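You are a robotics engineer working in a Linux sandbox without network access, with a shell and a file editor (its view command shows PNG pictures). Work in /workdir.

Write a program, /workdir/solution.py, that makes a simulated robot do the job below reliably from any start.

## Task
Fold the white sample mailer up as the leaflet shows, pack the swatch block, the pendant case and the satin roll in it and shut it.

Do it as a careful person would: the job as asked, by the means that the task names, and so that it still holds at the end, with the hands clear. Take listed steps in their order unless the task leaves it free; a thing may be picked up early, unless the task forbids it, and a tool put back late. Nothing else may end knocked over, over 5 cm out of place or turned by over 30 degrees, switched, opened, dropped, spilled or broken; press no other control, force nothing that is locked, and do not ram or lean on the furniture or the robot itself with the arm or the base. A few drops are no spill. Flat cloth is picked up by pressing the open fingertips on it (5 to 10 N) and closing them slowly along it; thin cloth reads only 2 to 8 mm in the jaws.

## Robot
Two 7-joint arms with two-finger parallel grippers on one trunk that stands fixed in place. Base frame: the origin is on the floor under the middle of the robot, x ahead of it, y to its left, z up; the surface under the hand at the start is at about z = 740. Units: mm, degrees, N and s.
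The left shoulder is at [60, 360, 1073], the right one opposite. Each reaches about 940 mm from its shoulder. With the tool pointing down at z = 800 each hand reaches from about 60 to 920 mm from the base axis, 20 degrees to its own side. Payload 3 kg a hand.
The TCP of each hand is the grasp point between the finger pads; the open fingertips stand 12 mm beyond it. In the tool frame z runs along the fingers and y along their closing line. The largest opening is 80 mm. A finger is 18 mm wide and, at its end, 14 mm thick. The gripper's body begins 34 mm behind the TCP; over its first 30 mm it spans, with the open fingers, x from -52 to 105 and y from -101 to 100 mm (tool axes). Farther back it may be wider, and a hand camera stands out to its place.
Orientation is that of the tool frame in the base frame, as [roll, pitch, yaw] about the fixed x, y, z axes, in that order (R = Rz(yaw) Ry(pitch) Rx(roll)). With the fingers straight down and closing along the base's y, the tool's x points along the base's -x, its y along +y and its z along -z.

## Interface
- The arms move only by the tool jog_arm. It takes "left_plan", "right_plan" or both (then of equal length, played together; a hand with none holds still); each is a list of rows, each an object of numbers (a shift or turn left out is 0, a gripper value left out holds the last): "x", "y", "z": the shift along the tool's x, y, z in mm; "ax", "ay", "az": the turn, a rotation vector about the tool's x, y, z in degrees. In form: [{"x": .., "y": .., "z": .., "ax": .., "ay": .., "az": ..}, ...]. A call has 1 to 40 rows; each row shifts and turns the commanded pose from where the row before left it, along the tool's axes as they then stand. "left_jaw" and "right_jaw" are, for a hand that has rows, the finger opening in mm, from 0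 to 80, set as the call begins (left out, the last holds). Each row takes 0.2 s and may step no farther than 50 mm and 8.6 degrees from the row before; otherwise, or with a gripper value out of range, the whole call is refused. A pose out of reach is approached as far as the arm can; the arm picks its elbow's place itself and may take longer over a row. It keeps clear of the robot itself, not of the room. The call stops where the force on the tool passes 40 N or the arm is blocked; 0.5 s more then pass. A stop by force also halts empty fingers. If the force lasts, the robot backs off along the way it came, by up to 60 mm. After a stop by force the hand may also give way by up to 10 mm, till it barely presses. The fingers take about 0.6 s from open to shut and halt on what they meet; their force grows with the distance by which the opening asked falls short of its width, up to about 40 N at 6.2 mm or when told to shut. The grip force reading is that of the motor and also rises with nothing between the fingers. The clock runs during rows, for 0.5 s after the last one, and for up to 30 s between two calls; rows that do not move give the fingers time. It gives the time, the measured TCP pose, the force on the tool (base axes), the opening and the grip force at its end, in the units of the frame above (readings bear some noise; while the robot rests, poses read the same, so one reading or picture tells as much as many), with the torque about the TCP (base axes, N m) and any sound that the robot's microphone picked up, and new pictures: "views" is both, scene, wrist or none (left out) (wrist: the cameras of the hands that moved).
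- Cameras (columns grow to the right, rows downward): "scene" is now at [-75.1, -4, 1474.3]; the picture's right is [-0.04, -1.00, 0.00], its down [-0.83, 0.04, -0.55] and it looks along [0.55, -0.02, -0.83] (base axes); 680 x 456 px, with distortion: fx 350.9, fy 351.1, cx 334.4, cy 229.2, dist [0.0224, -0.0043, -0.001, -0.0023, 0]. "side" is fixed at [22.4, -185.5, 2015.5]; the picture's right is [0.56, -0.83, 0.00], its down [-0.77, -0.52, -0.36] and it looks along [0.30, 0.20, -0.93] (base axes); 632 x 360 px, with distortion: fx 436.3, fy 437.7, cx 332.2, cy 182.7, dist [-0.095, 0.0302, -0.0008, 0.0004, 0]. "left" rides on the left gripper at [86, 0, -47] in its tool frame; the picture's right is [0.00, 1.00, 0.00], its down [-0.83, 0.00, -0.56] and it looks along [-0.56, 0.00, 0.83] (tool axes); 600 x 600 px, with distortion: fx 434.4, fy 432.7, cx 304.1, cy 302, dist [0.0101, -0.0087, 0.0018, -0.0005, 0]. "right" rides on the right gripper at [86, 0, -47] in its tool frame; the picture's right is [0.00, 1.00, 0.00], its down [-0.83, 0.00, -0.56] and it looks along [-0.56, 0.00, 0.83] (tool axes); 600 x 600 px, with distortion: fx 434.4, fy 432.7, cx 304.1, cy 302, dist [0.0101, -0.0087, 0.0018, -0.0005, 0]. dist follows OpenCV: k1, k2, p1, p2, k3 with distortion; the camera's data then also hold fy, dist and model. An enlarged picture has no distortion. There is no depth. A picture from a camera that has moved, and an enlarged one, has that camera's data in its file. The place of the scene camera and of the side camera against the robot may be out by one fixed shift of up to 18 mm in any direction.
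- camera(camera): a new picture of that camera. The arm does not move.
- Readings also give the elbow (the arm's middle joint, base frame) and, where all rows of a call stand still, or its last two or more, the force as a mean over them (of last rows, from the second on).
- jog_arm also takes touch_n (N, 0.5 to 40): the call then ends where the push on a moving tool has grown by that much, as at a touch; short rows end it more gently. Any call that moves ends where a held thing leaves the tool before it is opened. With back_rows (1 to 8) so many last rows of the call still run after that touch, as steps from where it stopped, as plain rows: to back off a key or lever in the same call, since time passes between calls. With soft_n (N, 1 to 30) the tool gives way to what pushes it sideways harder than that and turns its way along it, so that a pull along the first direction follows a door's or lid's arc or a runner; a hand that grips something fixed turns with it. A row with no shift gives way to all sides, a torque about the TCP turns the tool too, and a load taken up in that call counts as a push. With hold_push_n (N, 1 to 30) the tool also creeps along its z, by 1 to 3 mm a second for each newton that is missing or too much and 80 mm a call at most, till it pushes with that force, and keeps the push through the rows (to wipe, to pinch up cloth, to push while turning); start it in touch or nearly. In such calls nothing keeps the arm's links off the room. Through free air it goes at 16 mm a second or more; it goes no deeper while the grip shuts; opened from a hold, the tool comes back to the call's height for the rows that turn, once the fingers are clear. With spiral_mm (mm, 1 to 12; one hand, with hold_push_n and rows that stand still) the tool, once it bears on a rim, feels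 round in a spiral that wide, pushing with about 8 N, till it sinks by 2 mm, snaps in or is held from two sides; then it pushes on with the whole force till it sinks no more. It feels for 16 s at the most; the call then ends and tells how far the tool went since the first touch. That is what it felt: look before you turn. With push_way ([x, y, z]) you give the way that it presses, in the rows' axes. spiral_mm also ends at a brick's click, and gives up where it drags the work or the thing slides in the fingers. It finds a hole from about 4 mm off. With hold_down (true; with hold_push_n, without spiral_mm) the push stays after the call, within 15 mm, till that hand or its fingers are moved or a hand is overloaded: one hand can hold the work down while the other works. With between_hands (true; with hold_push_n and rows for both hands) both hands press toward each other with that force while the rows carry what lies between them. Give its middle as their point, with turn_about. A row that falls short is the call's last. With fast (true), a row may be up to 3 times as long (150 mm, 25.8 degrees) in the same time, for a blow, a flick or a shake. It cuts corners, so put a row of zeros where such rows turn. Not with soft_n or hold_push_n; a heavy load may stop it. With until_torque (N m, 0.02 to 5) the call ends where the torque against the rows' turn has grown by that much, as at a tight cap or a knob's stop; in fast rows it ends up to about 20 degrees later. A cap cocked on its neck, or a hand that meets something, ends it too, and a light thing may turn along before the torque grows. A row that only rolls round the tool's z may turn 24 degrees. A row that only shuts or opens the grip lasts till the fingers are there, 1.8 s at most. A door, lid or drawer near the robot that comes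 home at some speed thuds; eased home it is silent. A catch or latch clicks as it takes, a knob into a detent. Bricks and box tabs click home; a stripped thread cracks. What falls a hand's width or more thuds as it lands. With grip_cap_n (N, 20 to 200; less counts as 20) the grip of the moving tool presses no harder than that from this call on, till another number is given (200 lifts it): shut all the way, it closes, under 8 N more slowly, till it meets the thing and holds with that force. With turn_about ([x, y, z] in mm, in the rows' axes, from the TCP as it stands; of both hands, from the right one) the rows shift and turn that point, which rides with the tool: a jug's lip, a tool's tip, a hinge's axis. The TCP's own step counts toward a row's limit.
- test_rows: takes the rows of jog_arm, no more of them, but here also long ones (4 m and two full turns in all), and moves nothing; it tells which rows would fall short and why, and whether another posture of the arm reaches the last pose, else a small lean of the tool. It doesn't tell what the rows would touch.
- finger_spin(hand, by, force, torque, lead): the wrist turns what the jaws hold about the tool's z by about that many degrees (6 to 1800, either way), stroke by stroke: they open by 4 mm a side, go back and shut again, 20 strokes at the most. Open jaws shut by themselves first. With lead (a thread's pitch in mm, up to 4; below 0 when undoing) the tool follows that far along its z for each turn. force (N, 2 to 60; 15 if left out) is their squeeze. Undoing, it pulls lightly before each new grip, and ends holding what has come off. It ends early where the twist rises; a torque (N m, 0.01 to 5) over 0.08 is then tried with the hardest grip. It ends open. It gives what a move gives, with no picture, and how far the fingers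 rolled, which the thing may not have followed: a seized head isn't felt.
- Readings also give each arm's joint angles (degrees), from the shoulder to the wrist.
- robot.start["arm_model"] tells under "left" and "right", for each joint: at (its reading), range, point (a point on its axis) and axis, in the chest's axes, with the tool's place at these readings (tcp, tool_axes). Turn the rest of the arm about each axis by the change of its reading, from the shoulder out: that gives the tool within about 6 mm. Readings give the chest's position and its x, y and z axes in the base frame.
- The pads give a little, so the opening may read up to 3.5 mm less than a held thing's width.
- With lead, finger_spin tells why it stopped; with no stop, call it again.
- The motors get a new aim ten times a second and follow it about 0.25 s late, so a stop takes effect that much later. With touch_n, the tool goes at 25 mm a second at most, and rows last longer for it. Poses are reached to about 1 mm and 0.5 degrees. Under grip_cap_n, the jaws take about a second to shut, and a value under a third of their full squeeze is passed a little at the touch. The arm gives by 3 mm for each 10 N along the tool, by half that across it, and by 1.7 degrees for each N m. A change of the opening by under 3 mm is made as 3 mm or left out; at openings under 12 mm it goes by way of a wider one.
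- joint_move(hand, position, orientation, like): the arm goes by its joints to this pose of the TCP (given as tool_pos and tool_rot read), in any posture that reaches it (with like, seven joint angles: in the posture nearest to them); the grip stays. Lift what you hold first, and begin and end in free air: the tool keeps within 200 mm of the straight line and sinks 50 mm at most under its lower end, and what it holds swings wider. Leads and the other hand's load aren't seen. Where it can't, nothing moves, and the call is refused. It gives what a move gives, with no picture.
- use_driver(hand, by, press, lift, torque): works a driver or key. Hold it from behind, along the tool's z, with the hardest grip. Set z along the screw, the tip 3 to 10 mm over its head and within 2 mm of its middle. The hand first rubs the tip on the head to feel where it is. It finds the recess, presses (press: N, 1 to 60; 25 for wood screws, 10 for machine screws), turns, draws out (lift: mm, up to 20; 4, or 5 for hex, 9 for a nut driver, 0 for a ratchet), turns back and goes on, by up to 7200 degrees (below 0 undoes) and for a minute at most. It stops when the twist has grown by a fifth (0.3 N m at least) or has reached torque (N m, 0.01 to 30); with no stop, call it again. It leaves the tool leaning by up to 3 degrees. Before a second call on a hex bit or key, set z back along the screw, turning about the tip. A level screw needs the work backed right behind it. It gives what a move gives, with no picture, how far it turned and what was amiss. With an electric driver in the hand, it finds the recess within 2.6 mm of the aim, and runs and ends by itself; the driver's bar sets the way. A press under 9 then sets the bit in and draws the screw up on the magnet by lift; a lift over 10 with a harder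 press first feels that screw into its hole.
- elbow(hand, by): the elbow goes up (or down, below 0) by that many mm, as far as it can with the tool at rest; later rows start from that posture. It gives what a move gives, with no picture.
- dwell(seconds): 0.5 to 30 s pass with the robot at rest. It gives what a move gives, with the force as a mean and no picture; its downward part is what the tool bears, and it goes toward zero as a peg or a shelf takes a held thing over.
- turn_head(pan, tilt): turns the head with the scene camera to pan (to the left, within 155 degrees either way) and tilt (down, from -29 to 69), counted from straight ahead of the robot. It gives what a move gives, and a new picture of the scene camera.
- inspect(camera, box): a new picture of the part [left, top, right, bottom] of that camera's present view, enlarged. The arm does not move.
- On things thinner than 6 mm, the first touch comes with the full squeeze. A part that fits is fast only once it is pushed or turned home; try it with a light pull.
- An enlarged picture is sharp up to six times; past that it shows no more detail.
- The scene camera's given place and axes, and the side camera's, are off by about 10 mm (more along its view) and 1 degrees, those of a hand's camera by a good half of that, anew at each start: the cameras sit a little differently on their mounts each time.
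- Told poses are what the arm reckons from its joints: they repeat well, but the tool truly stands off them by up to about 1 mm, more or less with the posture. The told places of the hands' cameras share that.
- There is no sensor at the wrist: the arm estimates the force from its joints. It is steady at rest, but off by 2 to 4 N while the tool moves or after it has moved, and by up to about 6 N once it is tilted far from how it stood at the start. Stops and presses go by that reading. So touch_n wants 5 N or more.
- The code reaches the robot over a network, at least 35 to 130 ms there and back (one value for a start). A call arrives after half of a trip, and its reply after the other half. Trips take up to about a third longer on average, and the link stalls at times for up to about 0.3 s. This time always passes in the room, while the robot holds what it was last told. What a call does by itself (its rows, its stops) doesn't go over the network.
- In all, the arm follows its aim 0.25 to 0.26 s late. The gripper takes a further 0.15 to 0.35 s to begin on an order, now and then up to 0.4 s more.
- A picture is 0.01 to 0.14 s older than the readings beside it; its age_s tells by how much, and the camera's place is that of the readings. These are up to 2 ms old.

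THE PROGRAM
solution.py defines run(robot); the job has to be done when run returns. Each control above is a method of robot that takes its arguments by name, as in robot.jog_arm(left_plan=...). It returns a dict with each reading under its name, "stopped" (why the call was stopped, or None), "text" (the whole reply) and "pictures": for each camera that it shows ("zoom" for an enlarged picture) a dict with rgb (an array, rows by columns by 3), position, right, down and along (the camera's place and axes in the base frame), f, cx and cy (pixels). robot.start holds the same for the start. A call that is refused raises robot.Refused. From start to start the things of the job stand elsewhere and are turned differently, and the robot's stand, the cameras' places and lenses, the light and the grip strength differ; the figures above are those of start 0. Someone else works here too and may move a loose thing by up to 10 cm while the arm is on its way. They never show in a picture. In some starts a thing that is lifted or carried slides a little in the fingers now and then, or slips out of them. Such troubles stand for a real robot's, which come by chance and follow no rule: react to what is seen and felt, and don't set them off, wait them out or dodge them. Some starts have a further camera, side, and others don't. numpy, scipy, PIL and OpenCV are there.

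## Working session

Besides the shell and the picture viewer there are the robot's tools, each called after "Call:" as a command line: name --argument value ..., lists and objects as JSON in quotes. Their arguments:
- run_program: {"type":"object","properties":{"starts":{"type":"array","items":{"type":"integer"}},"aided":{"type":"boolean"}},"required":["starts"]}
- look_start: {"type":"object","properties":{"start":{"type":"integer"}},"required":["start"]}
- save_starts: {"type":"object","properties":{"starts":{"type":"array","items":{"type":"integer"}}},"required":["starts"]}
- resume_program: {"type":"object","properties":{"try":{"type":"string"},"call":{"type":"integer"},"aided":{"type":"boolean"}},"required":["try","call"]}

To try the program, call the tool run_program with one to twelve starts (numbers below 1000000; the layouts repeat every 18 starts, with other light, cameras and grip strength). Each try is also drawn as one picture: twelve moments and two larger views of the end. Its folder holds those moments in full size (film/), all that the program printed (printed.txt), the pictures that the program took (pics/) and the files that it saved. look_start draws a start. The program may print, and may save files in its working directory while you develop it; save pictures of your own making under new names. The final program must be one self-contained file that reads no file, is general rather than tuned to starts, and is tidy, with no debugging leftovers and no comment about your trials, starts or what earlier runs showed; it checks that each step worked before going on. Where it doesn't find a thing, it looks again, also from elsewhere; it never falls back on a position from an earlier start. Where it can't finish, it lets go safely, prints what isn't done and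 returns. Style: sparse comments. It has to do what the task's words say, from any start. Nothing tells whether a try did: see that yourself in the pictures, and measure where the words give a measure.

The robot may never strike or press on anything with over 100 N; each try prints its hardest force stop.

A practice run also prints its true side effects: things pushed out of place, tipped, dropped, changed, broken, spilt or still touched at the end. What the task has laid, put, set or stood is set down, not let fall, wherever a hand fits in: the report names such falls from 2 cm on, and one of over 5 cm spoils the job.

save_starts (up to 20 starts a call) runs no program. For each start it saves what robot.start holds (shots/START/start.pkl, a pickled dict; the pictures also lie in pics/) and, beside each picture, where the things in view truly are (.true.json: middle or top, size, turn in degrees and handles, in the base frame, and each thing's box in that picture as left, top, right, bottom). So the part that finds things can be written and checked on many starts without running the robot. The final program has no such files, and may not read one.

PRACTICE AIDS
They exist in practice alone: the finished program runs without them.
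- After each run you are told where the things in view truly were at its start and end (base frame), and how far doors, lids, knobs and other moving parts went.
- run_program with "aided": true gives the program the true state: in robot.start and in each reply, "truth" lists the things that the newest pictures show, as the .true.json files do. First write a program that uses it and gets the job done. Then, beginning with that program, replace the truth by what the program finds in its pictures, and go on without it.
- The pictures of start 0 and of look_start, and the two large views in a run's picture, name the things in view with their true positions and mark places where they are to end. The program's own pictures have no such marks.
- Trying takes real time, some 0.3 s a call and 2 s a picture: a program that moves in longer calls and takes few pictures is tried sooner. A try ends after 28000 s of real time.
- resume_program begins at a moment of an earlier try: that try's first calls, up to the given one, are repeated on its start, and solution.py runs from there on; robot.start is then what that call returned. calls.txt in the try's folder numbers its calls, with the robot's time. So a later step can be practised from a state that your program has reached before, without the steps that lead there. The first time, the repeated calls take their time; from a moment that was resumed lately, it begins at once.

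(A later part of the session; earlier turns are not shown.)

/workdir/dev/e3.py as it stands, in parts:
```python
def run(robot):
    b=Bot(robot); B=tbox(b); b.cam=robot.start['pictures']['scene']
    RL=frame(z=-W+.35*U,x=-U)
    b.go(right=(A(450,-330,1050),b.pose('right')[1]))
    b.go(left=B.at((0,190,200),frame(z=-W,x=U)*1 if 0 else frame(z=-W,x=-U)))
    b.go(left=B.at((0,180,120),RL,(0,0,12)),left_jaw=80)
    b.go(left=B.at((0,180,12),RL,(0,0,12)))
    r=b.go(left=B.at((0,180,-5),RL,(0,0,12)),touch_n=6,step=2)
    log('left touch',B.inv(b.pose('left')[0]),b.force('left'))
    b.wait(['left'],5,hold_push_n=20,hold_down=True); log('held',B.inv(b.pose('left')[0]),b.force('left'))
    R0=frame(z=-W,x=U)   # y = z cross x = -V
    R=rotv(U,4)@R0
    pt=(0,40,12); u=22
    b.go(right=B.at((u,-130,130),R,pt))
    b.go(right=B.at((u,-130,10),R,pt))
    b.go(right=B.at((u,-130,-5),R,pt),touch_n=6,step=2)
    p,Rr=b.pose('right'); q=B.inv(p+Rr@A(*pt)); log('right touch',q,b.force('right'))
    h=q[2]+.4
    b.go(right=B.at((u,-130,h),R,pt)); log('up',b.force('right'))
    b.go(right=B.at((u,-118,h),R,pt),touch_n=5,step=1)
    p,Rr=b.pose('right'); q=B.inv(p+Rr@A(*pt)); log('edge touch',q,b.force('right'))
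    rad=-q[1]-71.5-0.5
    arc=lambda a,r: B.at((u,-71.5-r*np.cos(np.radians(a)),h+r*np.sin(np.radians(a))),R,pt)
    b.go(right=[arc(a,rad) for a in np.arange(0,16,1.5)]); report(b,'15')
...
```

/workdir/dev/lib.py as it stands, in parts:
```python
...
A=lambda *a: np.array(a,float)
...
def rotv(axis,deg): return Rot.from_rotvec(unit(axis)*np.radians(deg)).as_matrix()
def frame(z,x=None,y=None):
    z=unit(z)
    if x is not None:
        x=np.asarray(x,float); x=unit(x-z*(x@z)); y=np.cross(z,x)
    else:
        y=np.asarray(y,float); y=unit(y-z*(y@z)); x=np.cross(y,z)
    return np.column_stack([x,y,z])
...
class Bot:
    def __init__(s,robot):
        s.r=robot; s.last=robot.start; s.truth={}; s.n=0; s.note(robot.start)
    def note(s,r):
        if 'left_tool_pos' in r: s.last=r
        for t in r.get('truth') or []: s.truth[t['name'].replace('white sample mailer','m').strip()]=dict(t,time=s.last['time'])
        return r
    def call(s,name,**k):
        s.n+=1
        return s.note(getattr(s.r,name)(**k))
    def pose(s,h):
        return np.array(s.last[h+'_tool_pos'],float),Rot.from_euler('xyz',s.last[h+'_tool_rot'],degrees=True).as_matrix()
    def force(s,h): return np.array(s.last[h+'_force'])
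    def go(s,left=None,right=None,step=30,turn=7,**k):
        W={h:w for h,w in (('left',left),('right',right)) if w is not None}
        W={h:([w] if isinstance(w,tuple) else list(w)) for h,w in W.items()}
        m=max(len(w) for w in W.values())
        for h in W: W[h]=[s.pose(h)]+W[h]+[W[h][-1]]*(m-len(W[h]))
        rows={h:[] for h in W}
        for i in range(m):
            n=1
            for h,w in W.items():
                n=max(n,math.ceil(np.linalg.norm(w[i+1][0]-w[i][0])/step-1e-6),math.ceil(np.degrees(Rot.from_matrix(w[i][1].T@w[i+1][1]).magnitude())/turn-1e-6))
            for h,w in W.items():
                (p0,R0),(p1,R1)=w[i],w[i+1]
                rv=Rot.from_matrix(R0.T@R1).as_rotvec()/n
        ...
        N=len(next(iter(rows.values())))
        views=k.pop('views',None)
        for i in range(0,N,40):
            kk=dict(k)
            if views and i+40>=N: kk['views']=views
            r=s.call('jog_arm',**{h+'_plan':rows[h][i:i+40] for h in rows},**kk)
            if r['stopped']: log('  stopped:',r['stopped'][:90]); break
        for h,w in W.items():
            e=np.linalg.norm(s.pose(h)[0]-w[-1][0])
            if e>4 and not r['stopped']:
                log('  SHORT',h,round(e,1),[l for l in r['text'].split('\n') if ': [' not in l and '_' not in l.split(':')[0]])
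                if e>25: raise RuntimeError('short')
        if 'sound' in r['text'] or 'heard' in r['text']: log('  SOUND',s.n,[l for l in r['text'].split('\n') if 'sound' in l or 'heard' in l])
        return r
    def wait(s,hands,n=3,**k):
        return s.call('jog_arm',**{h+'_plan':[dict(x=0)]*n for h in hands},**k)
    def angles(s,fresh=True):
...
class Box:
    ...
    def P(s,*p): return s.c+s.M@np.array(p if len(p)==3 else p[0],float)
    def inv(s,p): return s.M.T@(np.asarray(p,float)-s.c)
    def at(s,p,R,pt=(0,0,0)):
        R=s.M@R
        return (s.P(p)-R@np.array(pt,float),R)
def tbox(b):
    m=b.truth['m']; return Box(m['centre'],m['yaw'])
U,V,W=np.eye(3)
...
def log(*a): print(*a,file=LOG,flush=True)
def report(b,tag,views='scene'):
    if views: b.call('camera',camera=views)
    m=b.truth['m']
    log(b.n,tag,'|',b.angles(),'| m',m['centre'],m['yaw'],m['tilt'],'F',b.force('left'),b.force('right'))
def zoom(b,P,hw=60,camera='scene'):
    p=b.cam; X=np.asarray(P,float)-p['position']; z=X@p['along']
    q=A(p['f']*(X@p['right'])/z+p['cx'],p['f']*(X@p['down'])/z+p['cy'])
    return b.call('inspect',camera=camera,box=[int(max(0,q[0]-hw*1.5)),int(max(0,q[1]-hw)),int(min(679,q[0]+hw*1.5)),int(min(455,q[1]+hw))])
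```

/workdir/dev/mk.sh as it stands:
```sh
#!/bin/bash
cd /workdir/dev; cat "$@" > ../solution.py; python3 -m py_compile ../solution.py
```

Call:
run_program --starts '[6]' --aided true

```text
start 6: the program ran to its end; ended at 71 s after 38 calls; force stops 0; side effects: sample mailer lid is still touched; picture: runs/007_start6/film.png
truly, at the start (base frame, mm): white sample mailer middle [379.0, 141.0, 741.0], turned -79.0 degrees; swatch block middle [524.0, -168.0, 758.0], turned -88.0 degrees; white sample mailer inside top [383.0, 142.0, 743.0], turned -79.0 degrees; pendant case middle [439.0, -167.0, 758.0], turned -95.0 degrees; satin roll middle [354.0, -166.0, 758.0], turned -91.0 degrees; white sample mailer back wall middle [475.0, 159.0, 741.0], turned to -0.0 degrees (shut 90.0, open 0.0); white sample mailer lid middle [570.0, 178.0, 741.0], turned to 0.0 degrees (shut 90.0, open 0.0); white sample mailer left back ear middle [448.0, 294.0, 741.0], turned to 0.0 degrees (shut 90.0, open 0.0); sample board middle [439.0, -167.0, 744.0], turned -91.0 degrees; white sample mailer left lid wing middle [551.0, 293.0, 741.0], turned to 0.0 degrees (shut 90.0, open 0.0); white sample mailer left outer wall middle [353.0, 274.0, 741.0], turned to 0.0 degrees (shut 90.0, open 0.0); mailing box lid middle [787.0, -341.0, 900.0], turned to 25.6 degrees (shut 0.0, open 125.0); white sample mailer right back ear middle [500.0, 25.0, 741.0], turned to 0.0 degrees (shut 90.0, open 0.0); white sample mailer right lid wing middle [595.0, 64.0, 741.0], turned to 0.0 degrees (shut 90.0, open 0.0); white sample mailer left wall top middle [348.0, 303.0, 741.0], turned to 0.0 degrees (shut 90.0, open 0.0); white sample mailer tuck flap middle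 [661.0, 195.0, 741.0], turned to 0.0 degrees (shut 90.0, open 0.0)
truly, at the end (base frame, mm): white sample mailer middle [380.0, 140.0, 742.0], turned -79.0 degrees; swatch block middle [524.0, -168.0, 758.0], turned -88.0 degrees; white sample mailer inside top [384.0, 141.0, 743.0], turned -79.0 degrees; pendant case middle [439.0, -167.0, 758.0], turned -95.0 degrees; satin roll middle [354.0, -166.0, 758.0], turned -91.0 degrees; white sample mailer lid middle [571.0, 177.0, 741.0], turned to 0.1 degrees (shut 90.0, open 0.0); white sample mailer front wall middle [284.0, 122.0, 742.0], turned to 0.0 degrees (shut 90.0, open 0.0); white sample mailer back wall middle [477.0, 159.0, 741.0], turned to -0.1 degrees (shut 90.0, open 0.0); white sample mailer tuck flap middle [662.0, 194.0, 741.0], turned to 0.1 degrees (shut 90.0, open 0.0); white sample mailer left lid wing middle [552.0, 292.0, 742.0], turned to 0.2 degrees (shut 90.0, open 0.0); white sample mailer right lid wing middle [596.0, 63.0, 742.0], turned to 0.1 degrees (shut 90.0, open 0.0); white sample mailer right front ear middle [311.0, -13.0, 742.0], turned to -0.0 degrees (shut 90.0, open 0.0); white sample mailer right outer wall middle [406.0, 8.0, 742.0], turned to -0.0 degrees (shut 90.0, open 0.0); white sample mailer left back ear middle [450.0, 293.0, 742.0], turned to 0.1 degrees (shut 90.0, open 0.0); white sample mailer right back ear middle [501.0, 24.0, 742.0], turned to 0.0 degrees (shut 90.0, open 0.0); white sample mailer left front ear middle [259.0, 256.0, 741.0], turned to 0.0 degrees (shut 90.0, open 0.0)
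truly, parts that move: white sample mailer back wall turns from 90 (shut) to 0 (open) degrees: -0 at the start, -0.1 to -0 on the way, -0.1 at the end; white sample mailer lid turns from 90 (shut) to 0 (open) degrees: 0 at the start, 0 to 0.1 on the way, 0.1 at the end; white sample mailer left back ear turns from 90 (shut) to 0 (open) degrees: 0 at the start, 0 to 0.1 on the way, 0.1 at the end; white sample mailer left lid wing turns from 90 (shut) to 0 (open) degrees: 0 at the start, 0 to 0.2 on the way, 0.2 at the end; white sample mailer left outer wall turns from 90 (shut) to 0 (open) degrees: 0 at the start, 0 to 0 on the way, 0 at the end; mailing box lid turns from 0 (shut) to 125 (open) degrees: 25.6 at the start, 25.6 to 25.6 on the way, 25.6 at the end; white sample mailer right back ear turns from 90 (shut) to 0 (open) degrees: 0 at the start, 0 to 0 on the way, 0 at the end; white sample mailer right lid wing turns from 90 (shut) to 0 (open) degrees: 0 at the start, 0 to 0.1 on the way, 0.1 at the end
```

```bash
cd /workdir; d=$(ls -d runs/* | tail -1); cat $d/log.txt
```

```text
  stopped: stopped in row 5 (left hand): the force on the tool changed by as much as was asked; the c
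left touch [ -4.  180.2  17.2] [-0.5 -0.4  2.4]
held [ -3.7 180.3  16.8] [-5.7  3.5 19.5]
  stopped: stopped in row 7 (right hand): the force on the tool changed by as much as was asked; the 
right touch [  21.3 -130.9    1.3] [ 0.6 -1.4  1.8]
up [-0.2 -1.3  1.5]
  stopped: stopped in row 10 (right hand): the force on the tool changed by as much as was asked; the
edge touch [  22.2 -123.4    1.4] [-0.8 -0.5  0.7]
13 15 |  | m [380.0, 140.0, 742.0] -79.0 0 F [-4.   3.1 20.9] [ 0.3 -0.6 -0.9]
16 45 |  | m [380.0, 140.0, 742.0] -79.0 0 F [-3.3  2.9 18.7] [-0.6 -1.7 -0.8]
19 90 |  | m [380.0, 140.0, 742.0] -79.0 0 F [-3.2  2.9 18.5] [-1.5 -1.3  1.3]
22 push 90 |  | m [380.0, 140.0, 742.0] -79.0 0 F [-3.9  3.  21.1] [-1.5 -2.   0.1]
24 rel 90 |  | m [380.0, 140.0, 742.0] -79.0 0 F [-3.2  3.6 20.6] [ 0.6 -0.2  0.5]
26 push 110 |  | m [380.0, 140.0, 742.0] -79.0 0 F [-3.5  3.1 18.8] [-0.7 -1.3  0.1]
28 rel 110 |  | m [380.0, 140.0, 742.0] -79.0 0 F [-2.7  3.4 18.4] [ 0.6 -1.9  0.1]
30 push 130 |  | m [380.0, 140.0, 742.0] -79.0 0 F [-3.7  3.2 19.4] [-0.6 -0.9  0.6]
32 rel 130 |  | m [380.0, 140.0, 742.0] -79.0 0 F [-3.5  3.  20.5] [-0.2 -0.5 -0.6]
34 push 150 |  | m [380.0, 140.0, 742.0] -79.0 0 F [-3.2  2.8 18.4] [-1.8 -1.2  1. ]
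36 rel 150 |  | m [380.0, 140.0, 742.0] -79.0 0 F [-3.7  3.  20.6] [ 0.1 -1.2  0.9]
38 later |  | m [380.0, 140.0, 742.0] -79.0 0 F [-3.7  2.8 20.8] [ 0.6 -1.3  1.1]
```

```bash
cd /workdir/dev; python3 - <<'E'
s=open('lib.py').read()
s=s.replace("s.n=0; s.note(robot.start)","s.n=0; s.note(robot.start); s.cmd={h:s.pose(h) for h in ('left','right')}")
s=s.replace("W[h]=[s.pose(h)]+W[h]","W[h]=[s.cmd[h]]+W[h]")
s=s.replace("""            e=np.linalg.norm(s.pose(h)[0]-w[-1][0])
            if e>4 and""","""            e=np.linalg.norm(s.pose(h)[0]-w[-1][0])
            s.cmd[h]=s.pose(h) if (r['stopped'] or e>8 or 'hold_push_n' in k) else w[-1]
            if e>6 and 'hold_push_n' not in k and""")
s=s.replace("""        return s.call('jog_arm',**{h+'_plan':[dict(x=0)]*n for h in hands},**k)""","""        r=s.call('jog_arm',**{h+'_plan':[dict(x=0)]*n for h in hands},**k)
        if 'hold_push_n' in k:
            for h in hands: s.cmd[h]=s.pose(h)
        return r""")
s+='''
def tip(b,B,h,pt):
    p,R=b.pose(h); return B.inv(p+R@A(*pt))
def st(b,B,h,pt,tag):
    p,R=b.cmd[h]
    log(b.n,tag,'tip',tip(b,B,h,pt),'cmd',B.inv(p+R@A(*pt)),'F',B.M.T@b.force(h),'gap',b.last[h+'_finger_gap'])
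'''
open('lib.py','w').write(s)
s=open('e3.py').read()
i=s.index("    b.go(right=B.at((u,-130,-5)")
s=s[:i]+'''    st(b,B,'right',pt,'above')
    b.go(right=B.at((u,-130,-5),R,pt),touch_n=6,step=2); st(b,B,'right',pt,'touch')
    h=tip(b,B,'right',pt)[2]+.2
    b.go(right=B.at((u,-125,h),R,pt),step=2); st(b,B,'right',pt,'near')
    for y in (-123,-122,-121,-120):
        b.go(right=B.at((u,y,h),R,pt),step=2); st(b,B,'right',pt,'push')
    rad=120-71.5
    arc=lambda a,r: B.at((u,-71.5-r*np.cos(np.radians(a)),h+r*np.sin(np.radians(a))),R,pt)
    for a0 in (0,3,6):
        b.go(right=[arc(a,rad) for a in np.arange(a0,a0+3.1,1)]); st(b,B,'right',pt,'lift'); report(b,a0+3)
    b.go(right=[arc(a,rad) for a in np.arange(9,21.1,2)]); report(b,'21'); st(b,B,'right',pt,'lift')
    zoom(b,B.P(0,-60,20))
    b.go(right=[arc(a,rad) for a in np.arange(21,46,3)]); report(b,'45'); st(b,B,'right',pt,'lift')
    if b.truth['m front wall']['now']<10: return
    b.go(right=[arc(a,rad-(a-45)*.25) for a in np.arange(45,91,5)]); report(b,'90')
    for amax in (90,110,130,150):
        b.go(right=[arc(a,36) for a in np.arange(60,amax+1,5)]); report(b,f'push {amax}')
        b.go(right=[B.at((u,-72,45),R,pt),B.at((u,-125,50),R,pt)]); report(b,f'rel {amax}')
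    b.call('dwell',seconds=20); report(b,'later')
'''
open('e3.py','w').write(s)
E
./mk.sh lib.py e3.py
```

```text
(no output)
```

Call:
run_program --starts '[6]' --aided true

```text
start 6: the program ran to its end; ended at 32 s after 25 calls; force stops 0; side effects: sample mailer front is still touched; sample mailer lid is still touched; picture: runs/008_start6/film.png
truly, at the start (base frame, mm): white sample mailer middle [379.0, 141.0, 741.0], turned -79.0 degrees; swatch block middle [524.0, -168.0, 758.0], turned -88.0 degrees; white sample mailer inside top [383.0, 142.0, 743.0], turned -79.0 degrees; pendant case middle [439.0, -167.0, 758.0], turned -95.0 degrees; satin roll middle [354.0, -166.0, 758.0], turned -91.0 degrees; white sample mailer back wall middle [475.0, 159.0, 741.0], turned to -0.0 degrees (shut 90.0, open 0.0); white sample mailer lid middle [570.0, 178.0, 741.0], turned to 0.0 degrees (shut 90.0, open 0.0); white sample mailer left back ear middle [448.0, 294.0, 741.0], turned to 0.0 degrees (shut 90.0, open 0.0); sample board middle [439.0, -167.0, 744.0], turned -91.0 degrees; white sample mailer left lid wing middle [551.0, 293.0, 741.0], turned to 0.0 degrees (shut 90.0, open 0.0); white sample mailer left outer wall middle [353.0, 274.0, 741.0], turned to 0.0 degrees (shut 90.0, open 0.0); mailing box lid middle [787.0, -341.0, 900.0], turned to 25.6 degrees (shut 0.0, open 125.0); white sample mailer right back ear middle [500.0, 25.0, 741.0], turned to 0.0 degrees (shut 90.0, open 0.0); white sample mailer right lid wing middle [595.0, 64.0, 741.0], turned to 0.0 degrees (shut 90.0, open 0.0); white sample mailer left wall top middle [348.0, 303.0, 741.0], turned to 0.0 degrees (shut 90.0, open 0.0); white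 sample mailer tuck flap middle [661.0, 195.0, 741.0], turned to 0.0 degrees (shut 90.0, open 0.0)
truly, at the end (base frame, mm): white sample mailer middle [388.0, 142.0, 754.0], turned -79.0 degrees; swatch block middle [524.0, -168.0, 758.0], turned -88.0 degrees; white sample mailer inside top [392.0, 142.0, 755.0], turned -79.0 degrees; pendant case middle [439.0, -167.0, 758.0], turned -95.0 degrees; satin roll middle [354.0, -166.0, 758.0], turned -91.0 degrees; white sample mailer lid middle [578.0, 178.0, 741.0], turned to 2.5 degrees (shut 90.0, open 0.0); white sample mailer front wall middle [293.0, 123.0, 770.0], turned to 2.6 degrees (shut 90.0, open 0.0); white sample mailer back wall middle [484.0, 160.0, 743.0], turned to 5.9 degrees (shut 90.0, open 0.0); white sample mailer tuck flap middle [669.0, 195.0, 742.0], turned to 0.1 degrees (shut 90.0, open 0.0); white sample mailer left lid wing middle [559.0, 293.0, 742.0], turned to 0.2 degrees (shut 90.0, open 0.0); white sample mailer right front ear middle [320.0, -11.0, 769.0], turned to 0.0 degrees (shut 90.0, open 0.0); white sample mailer right lid wing middle [603.0, 64.0, 742.0], turned to 0.2 degrees (shut 90.0, open 0.0); white sample mailer right outer wall middle [413.0, 9.0, 754.0], turned to -0.0 degrees (shut 90.0, open 0.0); white sample mailer left back ear middle [456.0, 294.0, 743.0], turned to 0.1 degrees (shut 90.0, open 0.0); white sample mailer left front ear middle [268.0, 258.0, 769.0], turned to 0.0 degrees (shut 90.0, open 0.0); white sample mailer right back ear middle [508.0, 25.0, 743.0], turned to 0.0 degrees (shut 90.0, open 0.0)
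truly, parts that move: white sample mailer back wall turns from 90 (shut) to 0 (open) degrees: -0 at the start, -0 to 5.9 on the way, 5.9 at the end; white sample mailer lid turns from 90 (shut) to 0 (open) degrees: 0 at the start, 0 to 2.5 on the way, 2.5 at the end; white sample mailer left back ear turns from 90 (shut) to 0 (open) degrees: 0 at the start, 0 to 0.1 on the way, 0.1 at the end; white sample mailer left lid wing turns from 90 (shut) to 0 (open) degrees: 0 at the start, 0 to 0.2 on the way, 0.2 at the end; white sample mailer left outer wall turns from 90 (shut) to 0 (open) degrees: 0 at the start, 0 to 0 on the way, 0 at the end; mailing box lid turns from 0 (shut) to 125 (open) degrees: 25.6 at the start, 25.6 to 25.6 on the way, 25.6 at the end; white sample mailer right back ear turns from 90 (shut) to 0 (open) degrees: 0 at the start, 0 to 0 on the way, 0 at the end; white sample mailer right lid wing turns from 90 (shut) to 0 (open) degrees: 0 at the start, 0 to 0.2 on the way, 0.2 at the end
```

```bash
cd /workdir; d=$(ls -d runs/* | tail -1); cat $d/log.txt
```

```text
  stopped: stopped in row 6 (left hand): the force on the tool changed by as much as was asked; the c
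left touch [ -3.5 180.   17.5] [-0.2  0.2  2.3]
held [ -2.6 181.3  17.1] [-6.9  4.  19.8]
8 above tip [  22.3 -130.6   10.4] cmd [  22. -130.   10.] F [ 0.5 -1.   0.5] gap 80.0
  stopped: stopped in row 7 (right hand): the force on the tool changed by as much as was asked; the 
9 touch tip [  22.3 -130.9    1.2] cmd [  22.3 -130.9    1.2] F [1.7 0.6 1.7] gap 80.0
10 near tip [  21.6 -124.1    1.3] cmd [  22.  -125.     1.4] F [ 1.2  0.1 -0.3] gap 80.0
11 push tip [  21.9 -122.9    1.7] cmd [  22.  -123.     1.4] F [ 1.2 -0.5 -0.1] gap 80.0
12 push tip [  22.1 -122.8    1.6] cmd [  22.  -122.     1.4] F [ 1.2 -1.9 -0.6] gap 80.0
13 push tip [  21.9 -122.     1.5] cmd [  22.  -121.     1.4] F [ 1.7 -4.8 -0.4] gap 80.0
14 push tip [  21.9 -121.8    1.4] cmd [  22.  -120.     1.4] F [ 2.1 -5.9  0. ] gap 80.0
15 lift tip [  22.  -121.5    3.2] cmd [  22.  -119.9    3.9] F [ 2.  -6.2 -1.2] gap 80.0
16 3 |  | m [382.0, 140.0, 742.0] -79.0 0 F [-1.5  1.5 20.5] [-5.7 -3.1 -1.2]
17 lift tip [  22.  -121.7    5.5] cmd [  22.  -119.7    6.4] F [ 1.5 -5.4 -0.3] gap 80.0
18 6 |  | m [382.0, 140.0, 743.0] -79.0 1 F [-1.5  1.3 20.3] [-5.  -2.5 -0.3]
19 lift tip [  22.  -121.4    7.9] cmd [  22.  -119.4    9. ] F [ 2.6 -7.7 -0.8] gap 80.0
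20 9 | B=1 lid=1 | m [382.0, 140.0, 744.0] -79.0 2 F [-1.2  1.4 20.1] [-7.1 -4.  -0.8]
22 21 | B=2 lid=2 | m [383.0, 140.0, 749.0] -79.0 4 F [-0.6  1.4 20.8] [-9.6 -1.7 -1. ]
22 lift tip [  22.2 -120.4   17.1] cmd [  22.  -116.8   18.8] F [-0.2 -9.7 -1. ] gap 80.0
  SHORT right 7.4 ['time: 31.5']
25 45 | B=6 F=3 lid=2 | m [388.0, 142.0, 754.0] -79.0 8 F [ 7.5  3.6 20.6] [-18.4  -7.8   2.3]
25 lift tip [  22.1 -113.2   34.8] cmd [  22.  -105.8   35.7] F [  4.1 -19.6   2.3] gap 80.0
```

```bash
cd /workdir/dev; python3 - <<'E'
s=open('e3.py').read()
s=s.replace("RL=frame(z=-W+.35*U,x=-U)","RL=frame(z=-W+.38*U,x=-U)").replace("(0,190,200)","(-60,0,200)").replace("(0,180,","(-70,10,").replace("u=22","u=75")
s=s.replace("R0=frame(z=-W,x=U)","R0=frame(z=-W-.36*U,x=U)").replace("pt=(0,40,12)","pt=(6,40,12)").replace("hold_push_n=20","hold_push_n=25")
open('e3.py','w').write(s)
E
./mk.sh lib.py e3.py
```

```text
(no output)
```

Call:
run_program --starts '[6]' --aided true

```text
start 6: the program ran to its end; ended at 31 s after 25 calls; force stops 0; side effects: sample mailer is still touched; picture: runs/009_start6/film.png
truly, at the start (base frame, mm): white sample mailer middle [379.0, 141.0, 741.0], turned -79.0 degrees; swatch block middle [524.0, -168.0, 758.0], turned -88.0 degrees; white sample mailer inside top [383.0, 142.0, 743.0], turned -79.0 degrees; pendant case middle [439.0, -167.0, 758.0], turned -95.0 degrees; satin roll middle [354.0, -166.0, 758.0], turned -91.0 degrees; white sample mailer back wall middle [475.0, 159.0, 741.0], turned to -0.0 degrees (shut 90.0, open 0.0); white sample mailer lid middle [570.0, 178.0, 741.0], turned to 0.0 degrees (shut 90.0, open 0.0); white sample mailer left back ear middle [448.0, 294.0, 741.0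], turned to 0.0 degrees (shut 90.0, open 0.0); sample board middle [439.0, -167.0, 744.0], turned -91.0 degrees; white sample mailer left lid wing middle [551.0, 293.0, 741.0], turned to 0.0 degrees (shut 90.0, open 0.0); white sample mailer left outer wall middle [353.0, 274.0, 741.0], turned to 0.0 degrees (shut 90.0, open 0.0); mailing box lid middle [787.0, -341.0, 900.0], turned to 25.6 degrees (shut 0.0, open 125.0); white sample mailer right back ear middle [500.0, 25.0, 741.0], turned to 0.0 degrees (shut 90.0, open 0.0); white sample mailer right lid wing middle [595.0, 64.0, 741.0], turned to 0.0 degrees (shut 90.0, open 0.0); white sample mailer left wall top middle [348.0, 303.0, 741.0], turned to 0.0 degrees (shut 90.0, open 0.0); white sample mailer tuck flap middle [661.0, 195.0, 741.0], turned to 0.0 degrees (shut 90.0, open 0.0)
truly, at the end (base frame, mm): white sample mailer middle [381.0, 140.0, 741.0], turned -78.0 degrees; swatch block middle [524.0, -168.0, 758.0], turned -88.0 degrees; white sample mailer inside top [385.0, 141.0, 743.0], turned -78.0 degrees; pendant case middle [439.0, -167.0, 758.0], turned -95.0 degrees; satin roll middle [354.0, -166.0, 758.0], turned -91.0 degrees; white sample mailer left outer wall middle [354.0, 273.0, 741.0], turned to 0.0 degrees (shut 90.0, open 0.0); white sample mailer right front ear middle [314.0, -13.0, 742.0], turned to 0.0 degrees (shut 90.0, open 0.0); white sample mailer front wall middle [285.0, 121.0, 742.0], turned to 0.4 degrees (shut 90.0, open 0.0); white sample mailer left wall top middle [348.0, 302.0, 742.0], turned to -0.0 degrees (shut 90.0, open 0.0); white sample mailer right outer wall middle [408.0, 8.0, 741.0], turned to 0.0 degrees (shut 90.0, open 0.0); white sample mailer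 left back ear middle [448.0, 294.0, 741.0], turned to 0.0 degrees (shut 90.0, open 0.0); white sample mailer back wall middle [477.0, 160.0, 741.0], turned to 0.0 degrees (shut 90.0, open 0.0); white sample mailer left inner wall middle [342.0, 331.0, 742.0], turned to -0.0 degrees (shut 90.0, open 0.0); white sample mailer left front ear middle [258.0, 255.0, 742.0], turned to 0.0 degrees (shut 90.0, open 0.0); white sample mailer right wall top middle [414.0, -21.0, 742.0], turned to -0.0 degrees (shut 90.0, open 0.0); white sample mailer right inner wall middle [420.0, -50.0, 742.0], turned to -0.0 degrees (shut 90.0, open 0.0)
truly, parts that move: white sample mailer back wall turns from 90 (shut) to 0 (open) degrees: -0 at the start, -0 to -0 on the way, 0 at the end; white sample mailer lid turns from 90 (shut) to 0 (open) degrees: 0 at the start, 0 to 0 on the way, -0 at the end; white sample mailer left back ear turns from 90 (shut) to 0 (open) degrees: 0 at the start, 0 to 0 on the way, 0 at the end; white sample mailer left lid wing turns from 90 (shut) to 0 (open) degrees: 0 at the start, 0 to 0 on the way, 0 at the end; white sample mailer left outer wall turns from 90 (shut) to 0 (open) degrees: 0 at the start, 0 to 0 on the way, 0 at the end; mailing box lid turns from 0 (shut) to 125 (open) degrees: 25.6 at the start, 25.6 to 25.6 on the way, 25.6 at the end; white sample mailer right back ear turns from 90 (shut) to 0 (open) degrees: 0 at the start, 0 to 0 on the way, 0 at the end; white sample mailer right lid wing turns from 90 (shut) to 0 (open) degrees: 0 at the start, 0 to 0 on the way, 0 at the end
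```

```bash
cd /workdir; d=$(ls -d runs/* | tail -1); cat $d/log.txt
```

```text
  stopped: stopped in row 5 (left hand): the force on the tool changed by as much as was asked; the c
left touch [-74.8  10.3  17.7] [-0.6 -1.   2.8]
held [-74.5  10.4  17.2] [-2.3  4.7 23.2]
8 above tip [  74.7 -130.8    9.4] cmd [  75. -130.   10.] F [ 1.2 -0.6  0.7] gap 80.0
  stopped: stopped in row 6 (right hand): the force on the tool changed by as much as was asked; the 
9 touch tip [  75.5 -131.7    2.1] cmd [  75.5 -131.7    2.1] F [ 1.2 -1.   1.8] gap 80.0
10 near tip [  74.8 -124.7    2.2] cmd [  75.  -125.     2.3] F [ 1.3 -2.8  3.7] gap 80.0
11 push tip [  74.7 -124.5    2. ] cmd [  75.  -123.     2.3] F [ 0.1 -6.1  3.8] gap 80.0
12 push tip [  75.  -124.3    2.2] cmd [  75.  -122.     2.3] F [ 0.1 -7.9  4.6] gap 80.0
13 push tip [  75.  -124.2    2.2] cmd [  75.  -121.     2.3] F [ 1.5 -9.   5.6] gap 80.0
14 push tip [  75.2 -123.9    2.1] cmd [  75.  -120.     2.3] F [  1.4 -10.4   6.6] gap 80.0
15 lift tip [  76.4 -122.1    3.1] cmd [  75.  -119.9    4.8] F [ 4.6 -9.3 -0.8] gap 80.0
16 3 | F=1 | m [380.0, 141.0, 741.0] -79.0 0 F [-0.2  4.4 25. ] [-8.2 -6.3 -0.8]
17 lift tip [  76.4 -121.8    5.5] cmd [  75.  -119.7    7.4] F [ 5.2 -8.2 -1.7] gap 80.0
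18 6 | F=4 | m [380.0, 141.0, 741.0] -79.0 0 F [ 0.   4.2 25.3] [-7.1 -6.7 -1.7]
19 lift tip [  76.2 -121.3    8.2] cmd [  75.  -119.4    9.9] F [ 6.  -8.2 -2.3] gap 80.0
20 9 | F=6 | m [381.0, 141.0, 741.0] -78.0 0 F [ 0.1  4.2 25.4] [-6.9 -7.5 -2.3]
22 21 |  | m [381.0, 140.0, 741.0] -78.0 0 F [ 0.2  4.  25.5] [ 0.1 -0.3 -0.8]
22 lift tip [  74.  -115.6   19.4] cmd [  75.  -116.8   19.7] F [ 0.3  0.  -0.8] gap 80.0
25 45 |  | m [381.0, 140.0, 741.0] -78.0 0 F [ 0.3  3.4 25.6] [-1.1 -1.1  0.2]
25 lift tip [  73.9 -104.5   36.6] cmd [  75.  -105.8   36.6] F [ 0.9 -1.3  0.2] gap 80.0
```

```bash
cd /workdir/dev; cat > e3.py <<'E'
def run(robot):
    b=Bot(robot); B=tbox(b); b.cam=robot.start['pictures']['scene']
    RL=frame(z=-W+.38*U,x=-U)
    b.go(right=(A(450,-330,1050),b.pose('right')[1]))
    b.go(left=B.at((-75,0,150),RL,(0,0,12)),left_jaw=80)
    b.go(left=B.at((-75,0,10),RL,(0,0,12)))
    r=b.go(left=B.at((-75,0,-5),RL,(0,0,12)),touch_n=6,step=2)
    b.wait(['left'],5,hold_push_n=25,hold_down=True)
    R0=frame(z=-W,x=U)
    R=rotv(U,3)@R0
    pt=(0,40,12); u=85
    b.go(right=B.at((u,-130,130),R,pt))
    b.go(right=B.at((u,-130,8),R,pt))
    b.go(right=B.at((u,-130,-5),R,pt),touch_n=6,step=2); st(b,B,'right',pt,'touch')
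    h=tip(b,B,'right',pt)[2]-.3
    b.go(right=B.at((u,-119,h),R,pt),step=2); st(b,B,'right',pt,'push')
    rad=119-71.5
    arc=lambda a,r,t: B.at((u,-71.5-r*np.cos(np.radians(a)),h+r*np.sin(np.radians(a))),rotv(U,t)@R0,pt)
    b.go(right=[arc(a,rad,3+min(a,20)*.8) for a in np.arange(0,31,3)]); st(b,B,'right',pt,'lift'); report(b,'30')
    zoom(b,B.P(0,-60,20))
    if b.truth['m front wall']['now']<10: return
    b.go(right=[arc(a,rad-(a-30)*.3,19) for a in np.arange(30,61,3)]); report(b,'60'); st(b,B,'right',pt,'lift')
    b.go(right=B.at((u,-135,20),R,pt)); report(b,f'rel 60')
    b.go(right=B.at((u,-115,10),rotv(U,19)@R0,pt));
    for amax in (75,90,110,130,150):
        b.go(right=[arc(a,36,19-max(0,a-70)*.6) for a in np.arange(30,amax+1,5)]); report(b,f'push {amax}'); st(b,B,'right',pt,'')
        b.go(right=[arc(a,36,19-max(0,a-70)*.6) for a in np.arange(amax,29,-10)]+[B.at((u,-120,12),rotv(U,19)@R0,pt)]); report(b,f'rel {amax}')
    b.call('dwell',seconds=20); report(b,'later')
E
./mk.sh lib.py e3.py
```

```text
(no output)
```

Call:
run_program --starts '[6]' --aided true

```text
start 6: the program ran to its end; ended at 21 s after 12 calls; force stops 0; side effects: sample mailer is still touched; picture: runs/010_start6/film.png
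truly, at the start (base frame, mm): white sample mailer middle [379.0, 141.0, 741.0], turned -79.0 degrees; swatch block middle [524.0, -168.0, 758.0], turned -88.0 degrees; white sample mailer inside top [383.0, 142.0, 743.0], turned -79.0 degrees; pendant case middle [439.0, -167.0, 758.0], turned -95.0 degrees; satin roll middle [354.0, -166.0, 758.0], turned -91.0 degrees; white sample mailer back wall middle [475.0, 159.0, 741.0], turned to -0.0 degrees (shut 90.0, open 0.0); white sample mailer lid middle [570.0, 178.0, 741.0], turned to 0.0 degrees (shut 90.0, open 0.0); white sample mailer left back ear middle [448.0, 294.0, 741.0], turned to 0.0 degrees (shut 90.0, open 0.0); sample board middle [439.0, -167.0, 744.0], turned -91.0 degrees; white sample mailer left lid wing middle [551.0, 293.0, 741.0], turned to 0.0 degrees (shut 90.0, open 0.0); white sample mailer left outer wall middle [353.0, 274.0, 741.0], turned to 0.0 degrees (shut 90.0, open 0.0); mailing box lid middle [787.0, -341.0, 900.0], turned to 25.6 degrees (shut 0.0, open 125.0); white sample mailer right back ear middle [500.0, 25.0, 741.0], turned to 0.0 degrees (shut 90.0, open 0.0); white sample mailer right lid wing middle [595.0, 64.0, 741.0], turned to 0.0 degrees (shut 90.0, open 0.0); white sample mailer left wall top middle [348.0, 303.0, 741.0], turned to 0.0 degrees (shut 90.0, open 0.0); white sample mailer tuck flap middle [661.0, 195.0, 741.0], turned to 0.0 degrees (shut 90.0, open 0.0)
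truly, at the end (base frame, mm): white sample mailer middle [381.0, 141.0, 741.0], turned -78.0 degrees; swatch block middle [524.0, -168.0, 758.0], turned -88.0 degrees; white sample mailer inside top [385.0, 142.0, 743.0], turned -78.0 degrees; pendant case middle [439.0, -167.0, 758.0], turned -95.0 degrees; satin roll middle [354.0, -166.0, 758.0], turned -91.0 degrees; white sample mailer left outer wall middle [354.0, 273.0, 741.0], turned to 0.0 degrees (shut 90.0, open 0.0); white sample mailer right front ear middle [315.0, -13.0, 742.0], turned to 0.0 degrees (shut 90.0, open 0.0); white sample mailer left wall top middle [348.0, 302.0, 742.0], turned to -0.0 degrees (shut 90.0, open 0.0); white sample mailer front wall middle [286.0, 121.0, 742.0], turned to 0.3 degrees (shut 90.0, open 0.0); white sample mailer right outer wall middle [409.0, 9.0, 742.0], turned to 0.0 degrees (shut 90.0, open 0.0); white sample mailer left front ear middle [259.0, 255.0, 742.0], turned to 0.0 degrees (shut 90.0, open 0.0); white sample mailer left back ear middle [448.0, 295.0, 741.0], turned to 0.0 degrees (shut 90.0, open 0.0); white sample mailer left inner wall middle [342.0, 331.0, 742.0], turned to -0.0 degrees (shut 90.0, open 0.0); white sample mailer right wall top middle [415.0, -20.0, 742.0], turned to -0.0 degrees (shut 90.0, open 0.0); white sample mailer back wall middle [477.0, 161.0, 741.0], turned to 0.0 degrees (shut 90.0, open 0.0); white sample mailer right inner wall middle [421.0, -49.0, 742.0], turned to -0.0 degrees (shut 90.0, open 0.0)
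truly, parts that move: white sample mailer back wall turns from 90 (shut) to 0 (open) degrees: -0 at the start, -0 to -0 on the way, 0 at the end; white sample mailer lid turns from 90 (shut) to 0 (open) degrees: 0 at the start, 0 to 0 on the way, -0 at the end; white sample mailer left back ear turns from 90 (shut) to 0 (open) degrees: 0 at the start, 0 to 0 on the way, 0 at the end; white sample mailer left lid wing turns from 90 (shut) to 0 (open) degrees: 0 at the start, 0 to 0 on the way, 0 at the end; white sample mailer left outer wall turns from 90 (shut) to 0 (open) degrees: 0 at the start, 0 to 0 on the way, 0 at the end; mailing box lid turns from 0 (shut) to 125 (open) degrees: 25.6 at the start, 25.6 to 25.6 on the way, 25.6 at the end; white sample mailer right back ear turns from 90 (shut) to 0 (open) degrees: 0 at the start, 0 to 0 on the way, -0 at the end; white sample mailer right lid wing turns from 90 (shut) to 0 (open) degrees: 0 at the start, 0 to 0 on the way, 0 at the end
```

```bash
cd /workdir; d=$(ls -d runs/* | tail -1); cat $d/log.txt
```

```text
  stopped: stopped in row 4 (left hand): the force on the tool changed by as much as was asked; the c
  stopped: stopped in row 6 (right hand): the force on the tool changed by as much as was asked; the 
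8 touch tip [  85.2 -130.5    0.8] cmd [  85.2 -130.5    0.8] F [1.  0.5 0.6] gap 80.0
9 push tip [  85.9 -121.8    0.9] cmd [  85.  -119.     0.5] F [ 3.4 -7.3  2.5] gap 80.0
10 lift tip [  84.6 -112.4   25. ] cmd [  85.  -112.6   24.2] F [ 0.3 -0.2  0.3] gap 80.0
11 30 |  | m [381.0, 141.0, 741.0] -78.0 0 F [-0.7  3.  26.7] [-0.1 -0.3  0.3]
```

```bash
cd /workdir/dev; cat > e4.py <<'E'
def run(robot):
    b=Bot(robot); B=tbox(b); b.cam=robot.start['pictures']['scene']
    RL=frame(z=-W,x=-V)
    b.go(right=(A(450,-330,1050),b.pose('right')[1]))
    b.go(left=B.at((-110,0,150),RL,(0,0,12)),left_jaw=80)
    b.go(left=B.at((-110,0,10),RL,(0,0,12)))
    r=b.go(left=B.at((-110,0,-5),RL,(0,0,12)),touch_n=6,step=2)
    b.wait(['left'],5,hold_push_n=28,hold_down=True)
    R0=frame(z=-W,x=-V)  # y=-U
    R=rotv(V,3)@R0
    pt=(0,-40,12); v=0
    b.go(right=B.at((224,v,130),R,pt))
    b.go(right=B.at((224,v,8),R,pt))
    b.go(right=B.at((224,v,-5),R,pt),touch_n=6,step=2); st(b,B,'right',pt,'touch')
    h=tip(b,B,'right',pt)[2]-.3
    b.go(right=B.at((214,v,h),R,pt),step=2); st(b,B,'right',pt,'push')
    rad=214-108
    arc=lambda a,r,t: B.at((108+r*np.cos(np.radians(a)),v,h+r*np.sin(np.radians(a))),rotv(V,t)@R0,pt)
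    a0=0
    for a1 in (2,4,6,9,12,15,20,25,30,40,50):
        b.go(right=[arc(a,rad-.1*a,3+min(a,20)*.8) for a in np.linspace(a0,a1,4)[1:]]); st(b,B,'right',pt,'lift'); report(b,a1); a0=a1
        if a1>5 and b.truth['m right outer wall']['now']<1: return
    b.go(right=B.at((235,v,60),rotv(V,19)@R0,pt)); report(b,f'rel 50')
    b.go(right=B.at((235,v,12),rotv(V,19)@R0,pt)); report(b,f'rel 50')
E
./mk.sh lib.py e4.py
```

```text
(no output)
```

Call:
run_program --starts '[5]' --aided true

```text
start 5: the program ran to its end; ended at 29 s after 29 calls; force stops 0; side effects: sample mailer is still touched; sample mailer left side is still touched; sample mailer left roll is still touched; picture: runs/011_start5/film.png
truly, at the start (base frame, mm): white sample mailer middle [424.0, 171.0, 741.0], turned -112.0 degrees; swatch block middle [413.0, -383.0, 758.0], turned -161.0 degrees; white sample mailer inside top [428.0, 169.0, 743.0], turned -112.0 degrees; pendant case middle [389.0, -302.0, 758.0], turned -168.0 degrees; satin roll middle [365.0, -220.0, 758.0], turned -164.0 degrees; mailing box lid middle [782.0, -315.0, 900.0], turned to 25.6 degrees (shut 0.0, open 125.0); white sample mailer left lid wing middle [651.0, 203.0, 741.0], turned to 0.0 degrees (shut 90.0, open 0.0); white sample mailer lid middle [604.0, 97.0, 741.0], turned to 0.0 degrees (shut 90.0, open 0.0); sample board middle [389.0, -302.0, 744.0], turned -164.0 degrees; white sample mailer tuck flap middle [690.0, 61.0, 741.0], turned to 0.0 degrees (shut 90.0, open 0.0); white sample mailer left back ear middle [566.0, 260.0, 741.0], turned to 0.0 degrees (shut 90.0, open 0.0); white sample mailer back wall middle [515.0, 133.0, 741.0], turned to -0.0 degrees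 (shut 90.0, open 0.0); leaflet middle [917.0, 97.0, 873.0], turned -88.0 degrees; white sample mailer right lid wing middle [563.0, -12.0, 741.0], turned to 0.0 degrees (shut 90.0, open 0.0); mailing box middle [785.0, -315.0, 781.0], turned 89.0 degrees; white sample mailer left outer wall middle [476.0, 295.0, 741.0], turned to 0.0 degrees (shut 90.0, open 0.0)
truly, at the end (base frame, mm): white sample mailer middle [425.0, 171.0, 741.0], turned -112.0 degrees; swatch block middle [413.0, -383.0, 758.0], turned -161.0 degrees; white sample mailer inside top [429.0, 170.0, 743.0], turned -112.0 degrees; pendant case middle [389.0, -302.0, 758.0], turned -168.0 degrees; satin roll middle [365.0, -220.0, 758.0], turned -164.0 degrees; white sample mailer left outer wall middle [477.0, 296.0, 741.0], turned to -0.0 degrees (shut 90.0, open 0.0); white sample mailer left wall top middle [488.0, 324.0, 741.0], turned to 0.4 degrees (shut 90.0, open 0.0); white sample mailer left inner wall middle [499.0, 351.0, 742.0], turned to -0.0 degrees (shut 90.0, open 0.0); white sample mailer right wall top middle [363.0, 19.0, 742.0], turned to 6.0 degrees (shut 90.0, open 0.0); white sample mailer right outer wall middle [374.0, 46.0, 742.0], turned to 0.0 degrees (shut 90.0, open 0.0); white sample mailer right inner wall middle [352.0, -9.0, 744.0], turned to -1.6 degrees (shut 90.0, open 0.0); white sample mailer left front ear middle [388.0, 334.0, 742.0], turned to 0.0 degrees (shut 90.0, open 0.0); white sample mailer left back ear middle [567.0, 261.0, 741.0], turned to 0.0 degrees (shut 90.0, open 0.0); white sample mailer right back ear middle [463.0, 8.0, 742.0], turned to -0.0 degrees (shut 90.0, open 0.0); white sample mailer right front ear middle [284.0, 81.0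, 742.0], turned to 0.0 degrees (shut 90.0, open 0.0); white sample mailer front wall middle [335.0, 208.0, 742.0], turned to 0.0 degrees (shut 90.0, open 0.0)
truly, parts that move: mailing box lid turns from 0 (shut) to 125 (open) degrees: 25.6 at the start, 25.6 to 25.6 on the way, 25.6 at the end; white sample mailer left lid wing turns from 90 (shut) to 0 (open) degrees: 0 at the start, 0 to 0 on the way, 0 at the end; white sample mailer lid turns from 90 (shut) to 0 (open) degrees: 0 at the start, 0 to 0 on the way, 0 at the end; white sample mailer tuck flap turns from 90 (shut) to 0 (open) degrees: 0 at the start, 0 to 0 on the way, 0 at the end; white sample mailer left back ear turns from 90 (shut) to 0 (open) degrees: 0 at the start, 0 to 0 on the way, 0 at the end; white sample mailer back wall turns from 90 (shut) to 0 (open) degrees: -0 at the start, -0 to -0 on the way, 0 at the end; white sample mailer right lid wing turns from 90 (shut) to 0 (open) degrees: 0 at the start, 0 to 0 on the way, 0 at the end; white sample mailer left outer wall turns from 90 (shut) to 0 (open) degrees: 0 at the start, 0 to 0 on the way, -0 at the end
```

```bash
cd /workdir; d=$(ls -d runs/* | tail -1); cat $d/log.txt
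```

```text
  stopped: stopped in row 6 (left hand): the force on the tool changed by as much as was asked; the c
  stopped: stopped in row 6 (right hand): the force on the tool changed by as much as was asked; the 
8 touch tip [224.3  -1.1   1.3] cmd [224.3  -1.1   1.3] F [ 0.7 -1.1  2.3] gap 80.1
9 push tip [218.6   0.    1.1] cmd [214.   0.   1.] F [13.8 -0.7  6.7] gap 80.1
10 lift tip [218.2   0.5   2.9] cmd [213.7   0.    4.6] F [11.4 -1.   0.3] gap 80.1
11 2 | Ro=1 | m [425.0, 171.0, 741.0] -112.0 0 F [-8.3  2.1 29.9] [ -5.2 -10.2   0.3]
12 lift tip [218.1   0.4   7.2] cmd [213.3   0.    8.3] F [13.1  1.   1. ] gap 80.1
13 4 | Ro=2 Rt=1 | m [425.0, 171.0, 741.0] -112.0 0 F [-7.5  2.2 28.5] [ -4.  -12.5   1. ]
14 lift tip [217.6   0.5  10.3] cmd [212.8   0.   12. ] F [12.3  0.5 -0.3] gap 80.1
15 6 | Ri=2 Ro=2 Rt=2 | m [425.0, 171.0, 741.0] -112.0 0 F [-7.3  2.4 28.6] [ -4.2 -11.6  -0.3]
16 lift tip [216.5   0.5  16.7] cmd [211.8   0.   17.4] F [12.5 -2.4  1.8] gap 80.1
17 9 | Ri=7 Ro=1 Rt=7 | m [425.0, 171.0, 741.0] -112.0 0 F [-7.2  2.2 28.4] [ -6.9 -10.7   1.8]
18 lift tip [214.6   1.   22.3] cmd [210.5   0.   22.7] F [11.5 -1.6  3.9] gap 80.1
19 12 | Ri=10 Ro=1 Rt=10 | m [425.0, 171.0, 741.0] -112.0 0 F [-7.5  2.1 29.2] [ -5.8 -10.1   3.9]
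20 lift tip [212.6   0.7  27.4] cmd [208.9  -0.   28. ] F [7.6 1.8 1.1] gap 80.1
21 15 | Ri=12 Ro=2 Rt=12 | m [425.0, 171.0, 741.0] -112.0 0 F [-7.6  2.5 29.6] [-1.2 -7.7  1.1]
22 lift tip [208.9   0.8  36.4] cmd [205.7  -0.   36.5] F [10.3 -1.1  2.5] gap 80.1
23 20 | Ri=15 Ro=4 Rt=16 | m [425.0, 171.0, 741.0] -112.0 0 F [-7.4  2.7 29. ] [-4.9 -9.1  2.5]
24 lift tip [204.5   0.8  44.3] cmd [201.8   0.   44.7] F [ 6.9 -1.5  2.4] gap 80.1
25 25 | Ri=15 Ro=6 Rt=21 | m [425.0, 171.0, 741.0] -112.0 0 F [-7.1  2.4 28.7] [-4.  -5.8  2.4]
26 lift tip [198.9   0.8  52.1] cmd [197.2   0.   52.5] F [ 7.8 -1.5 -0.7] gap 80.1
27 30 | Ri=15 Ro=9 Rt=26 | m [425.0, 171.0, 741.0] -112.0 0 F [-7.1  2.2 28.9] [-4.3 -6.7 -0.7]
28 lift tip [186.3   0.5  65.7] cmd [186.1   0.   66.5] F [ 0.6  0.8 -1.7] gap 80.1
29 40 | Ri=-2 Rt=6 | m [425.0, 171.0, 741.0] -112.0 0 F [-6.9  1.5 28.8] [ 0.5 -0.9 -1.7]
```

```bash
cd /workdir/dev; cat > e5.py <<'E'
def run(robot):
    b=Bot(robot); B=Box((425,171),-112); b.cam=robot.start['pictures']['scene']
    R0=frame(z=-W,x=-V); pt=(0,-40,12)
    at=lambda u,w,t=19: B.at((u,0,w),rotv(V,t)@R0,pt)
    def rep(t): report(b,t); st(b,B,'right',pt,'')
    b.go(right=at(178,58),step=3); rep('a')
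    b.go(right=at(165,62),step=3); rep('b')
    b.go(right=at(215,40),step=6); rep('rel')
    b.go(right=[at(215,20),at(190,20)],step=6); rep('c')
    b.go(right=[at(160,25),at(135,30)],step=6); rep('d')
    b.go(right=at(200,20),step=10); rep('rel')
    b.go(right=[at(135,30),at(110,35)],step=6); rep('e')
    b.go(right=at(200,20),step=10); rep('rel')
    b.call('dwell',seconds=20); rep('later')
    b.go(right=[at(110,35),at(90,40,5)],step=6); rep('f')
    b.go(right=at(200,20),step=10); rep('rel')
    b.go(right=[at(110,35),at(90,40,5),at(75,38,0)],step=6); rep('g')
    b.go(right=[at(110,38),at(200,20)],step=10); rep('rel')
    b.call('dwell',seconds=30); rep('later')
E
./mk.sh lib.py e5.py
```

```text
(no output)
```

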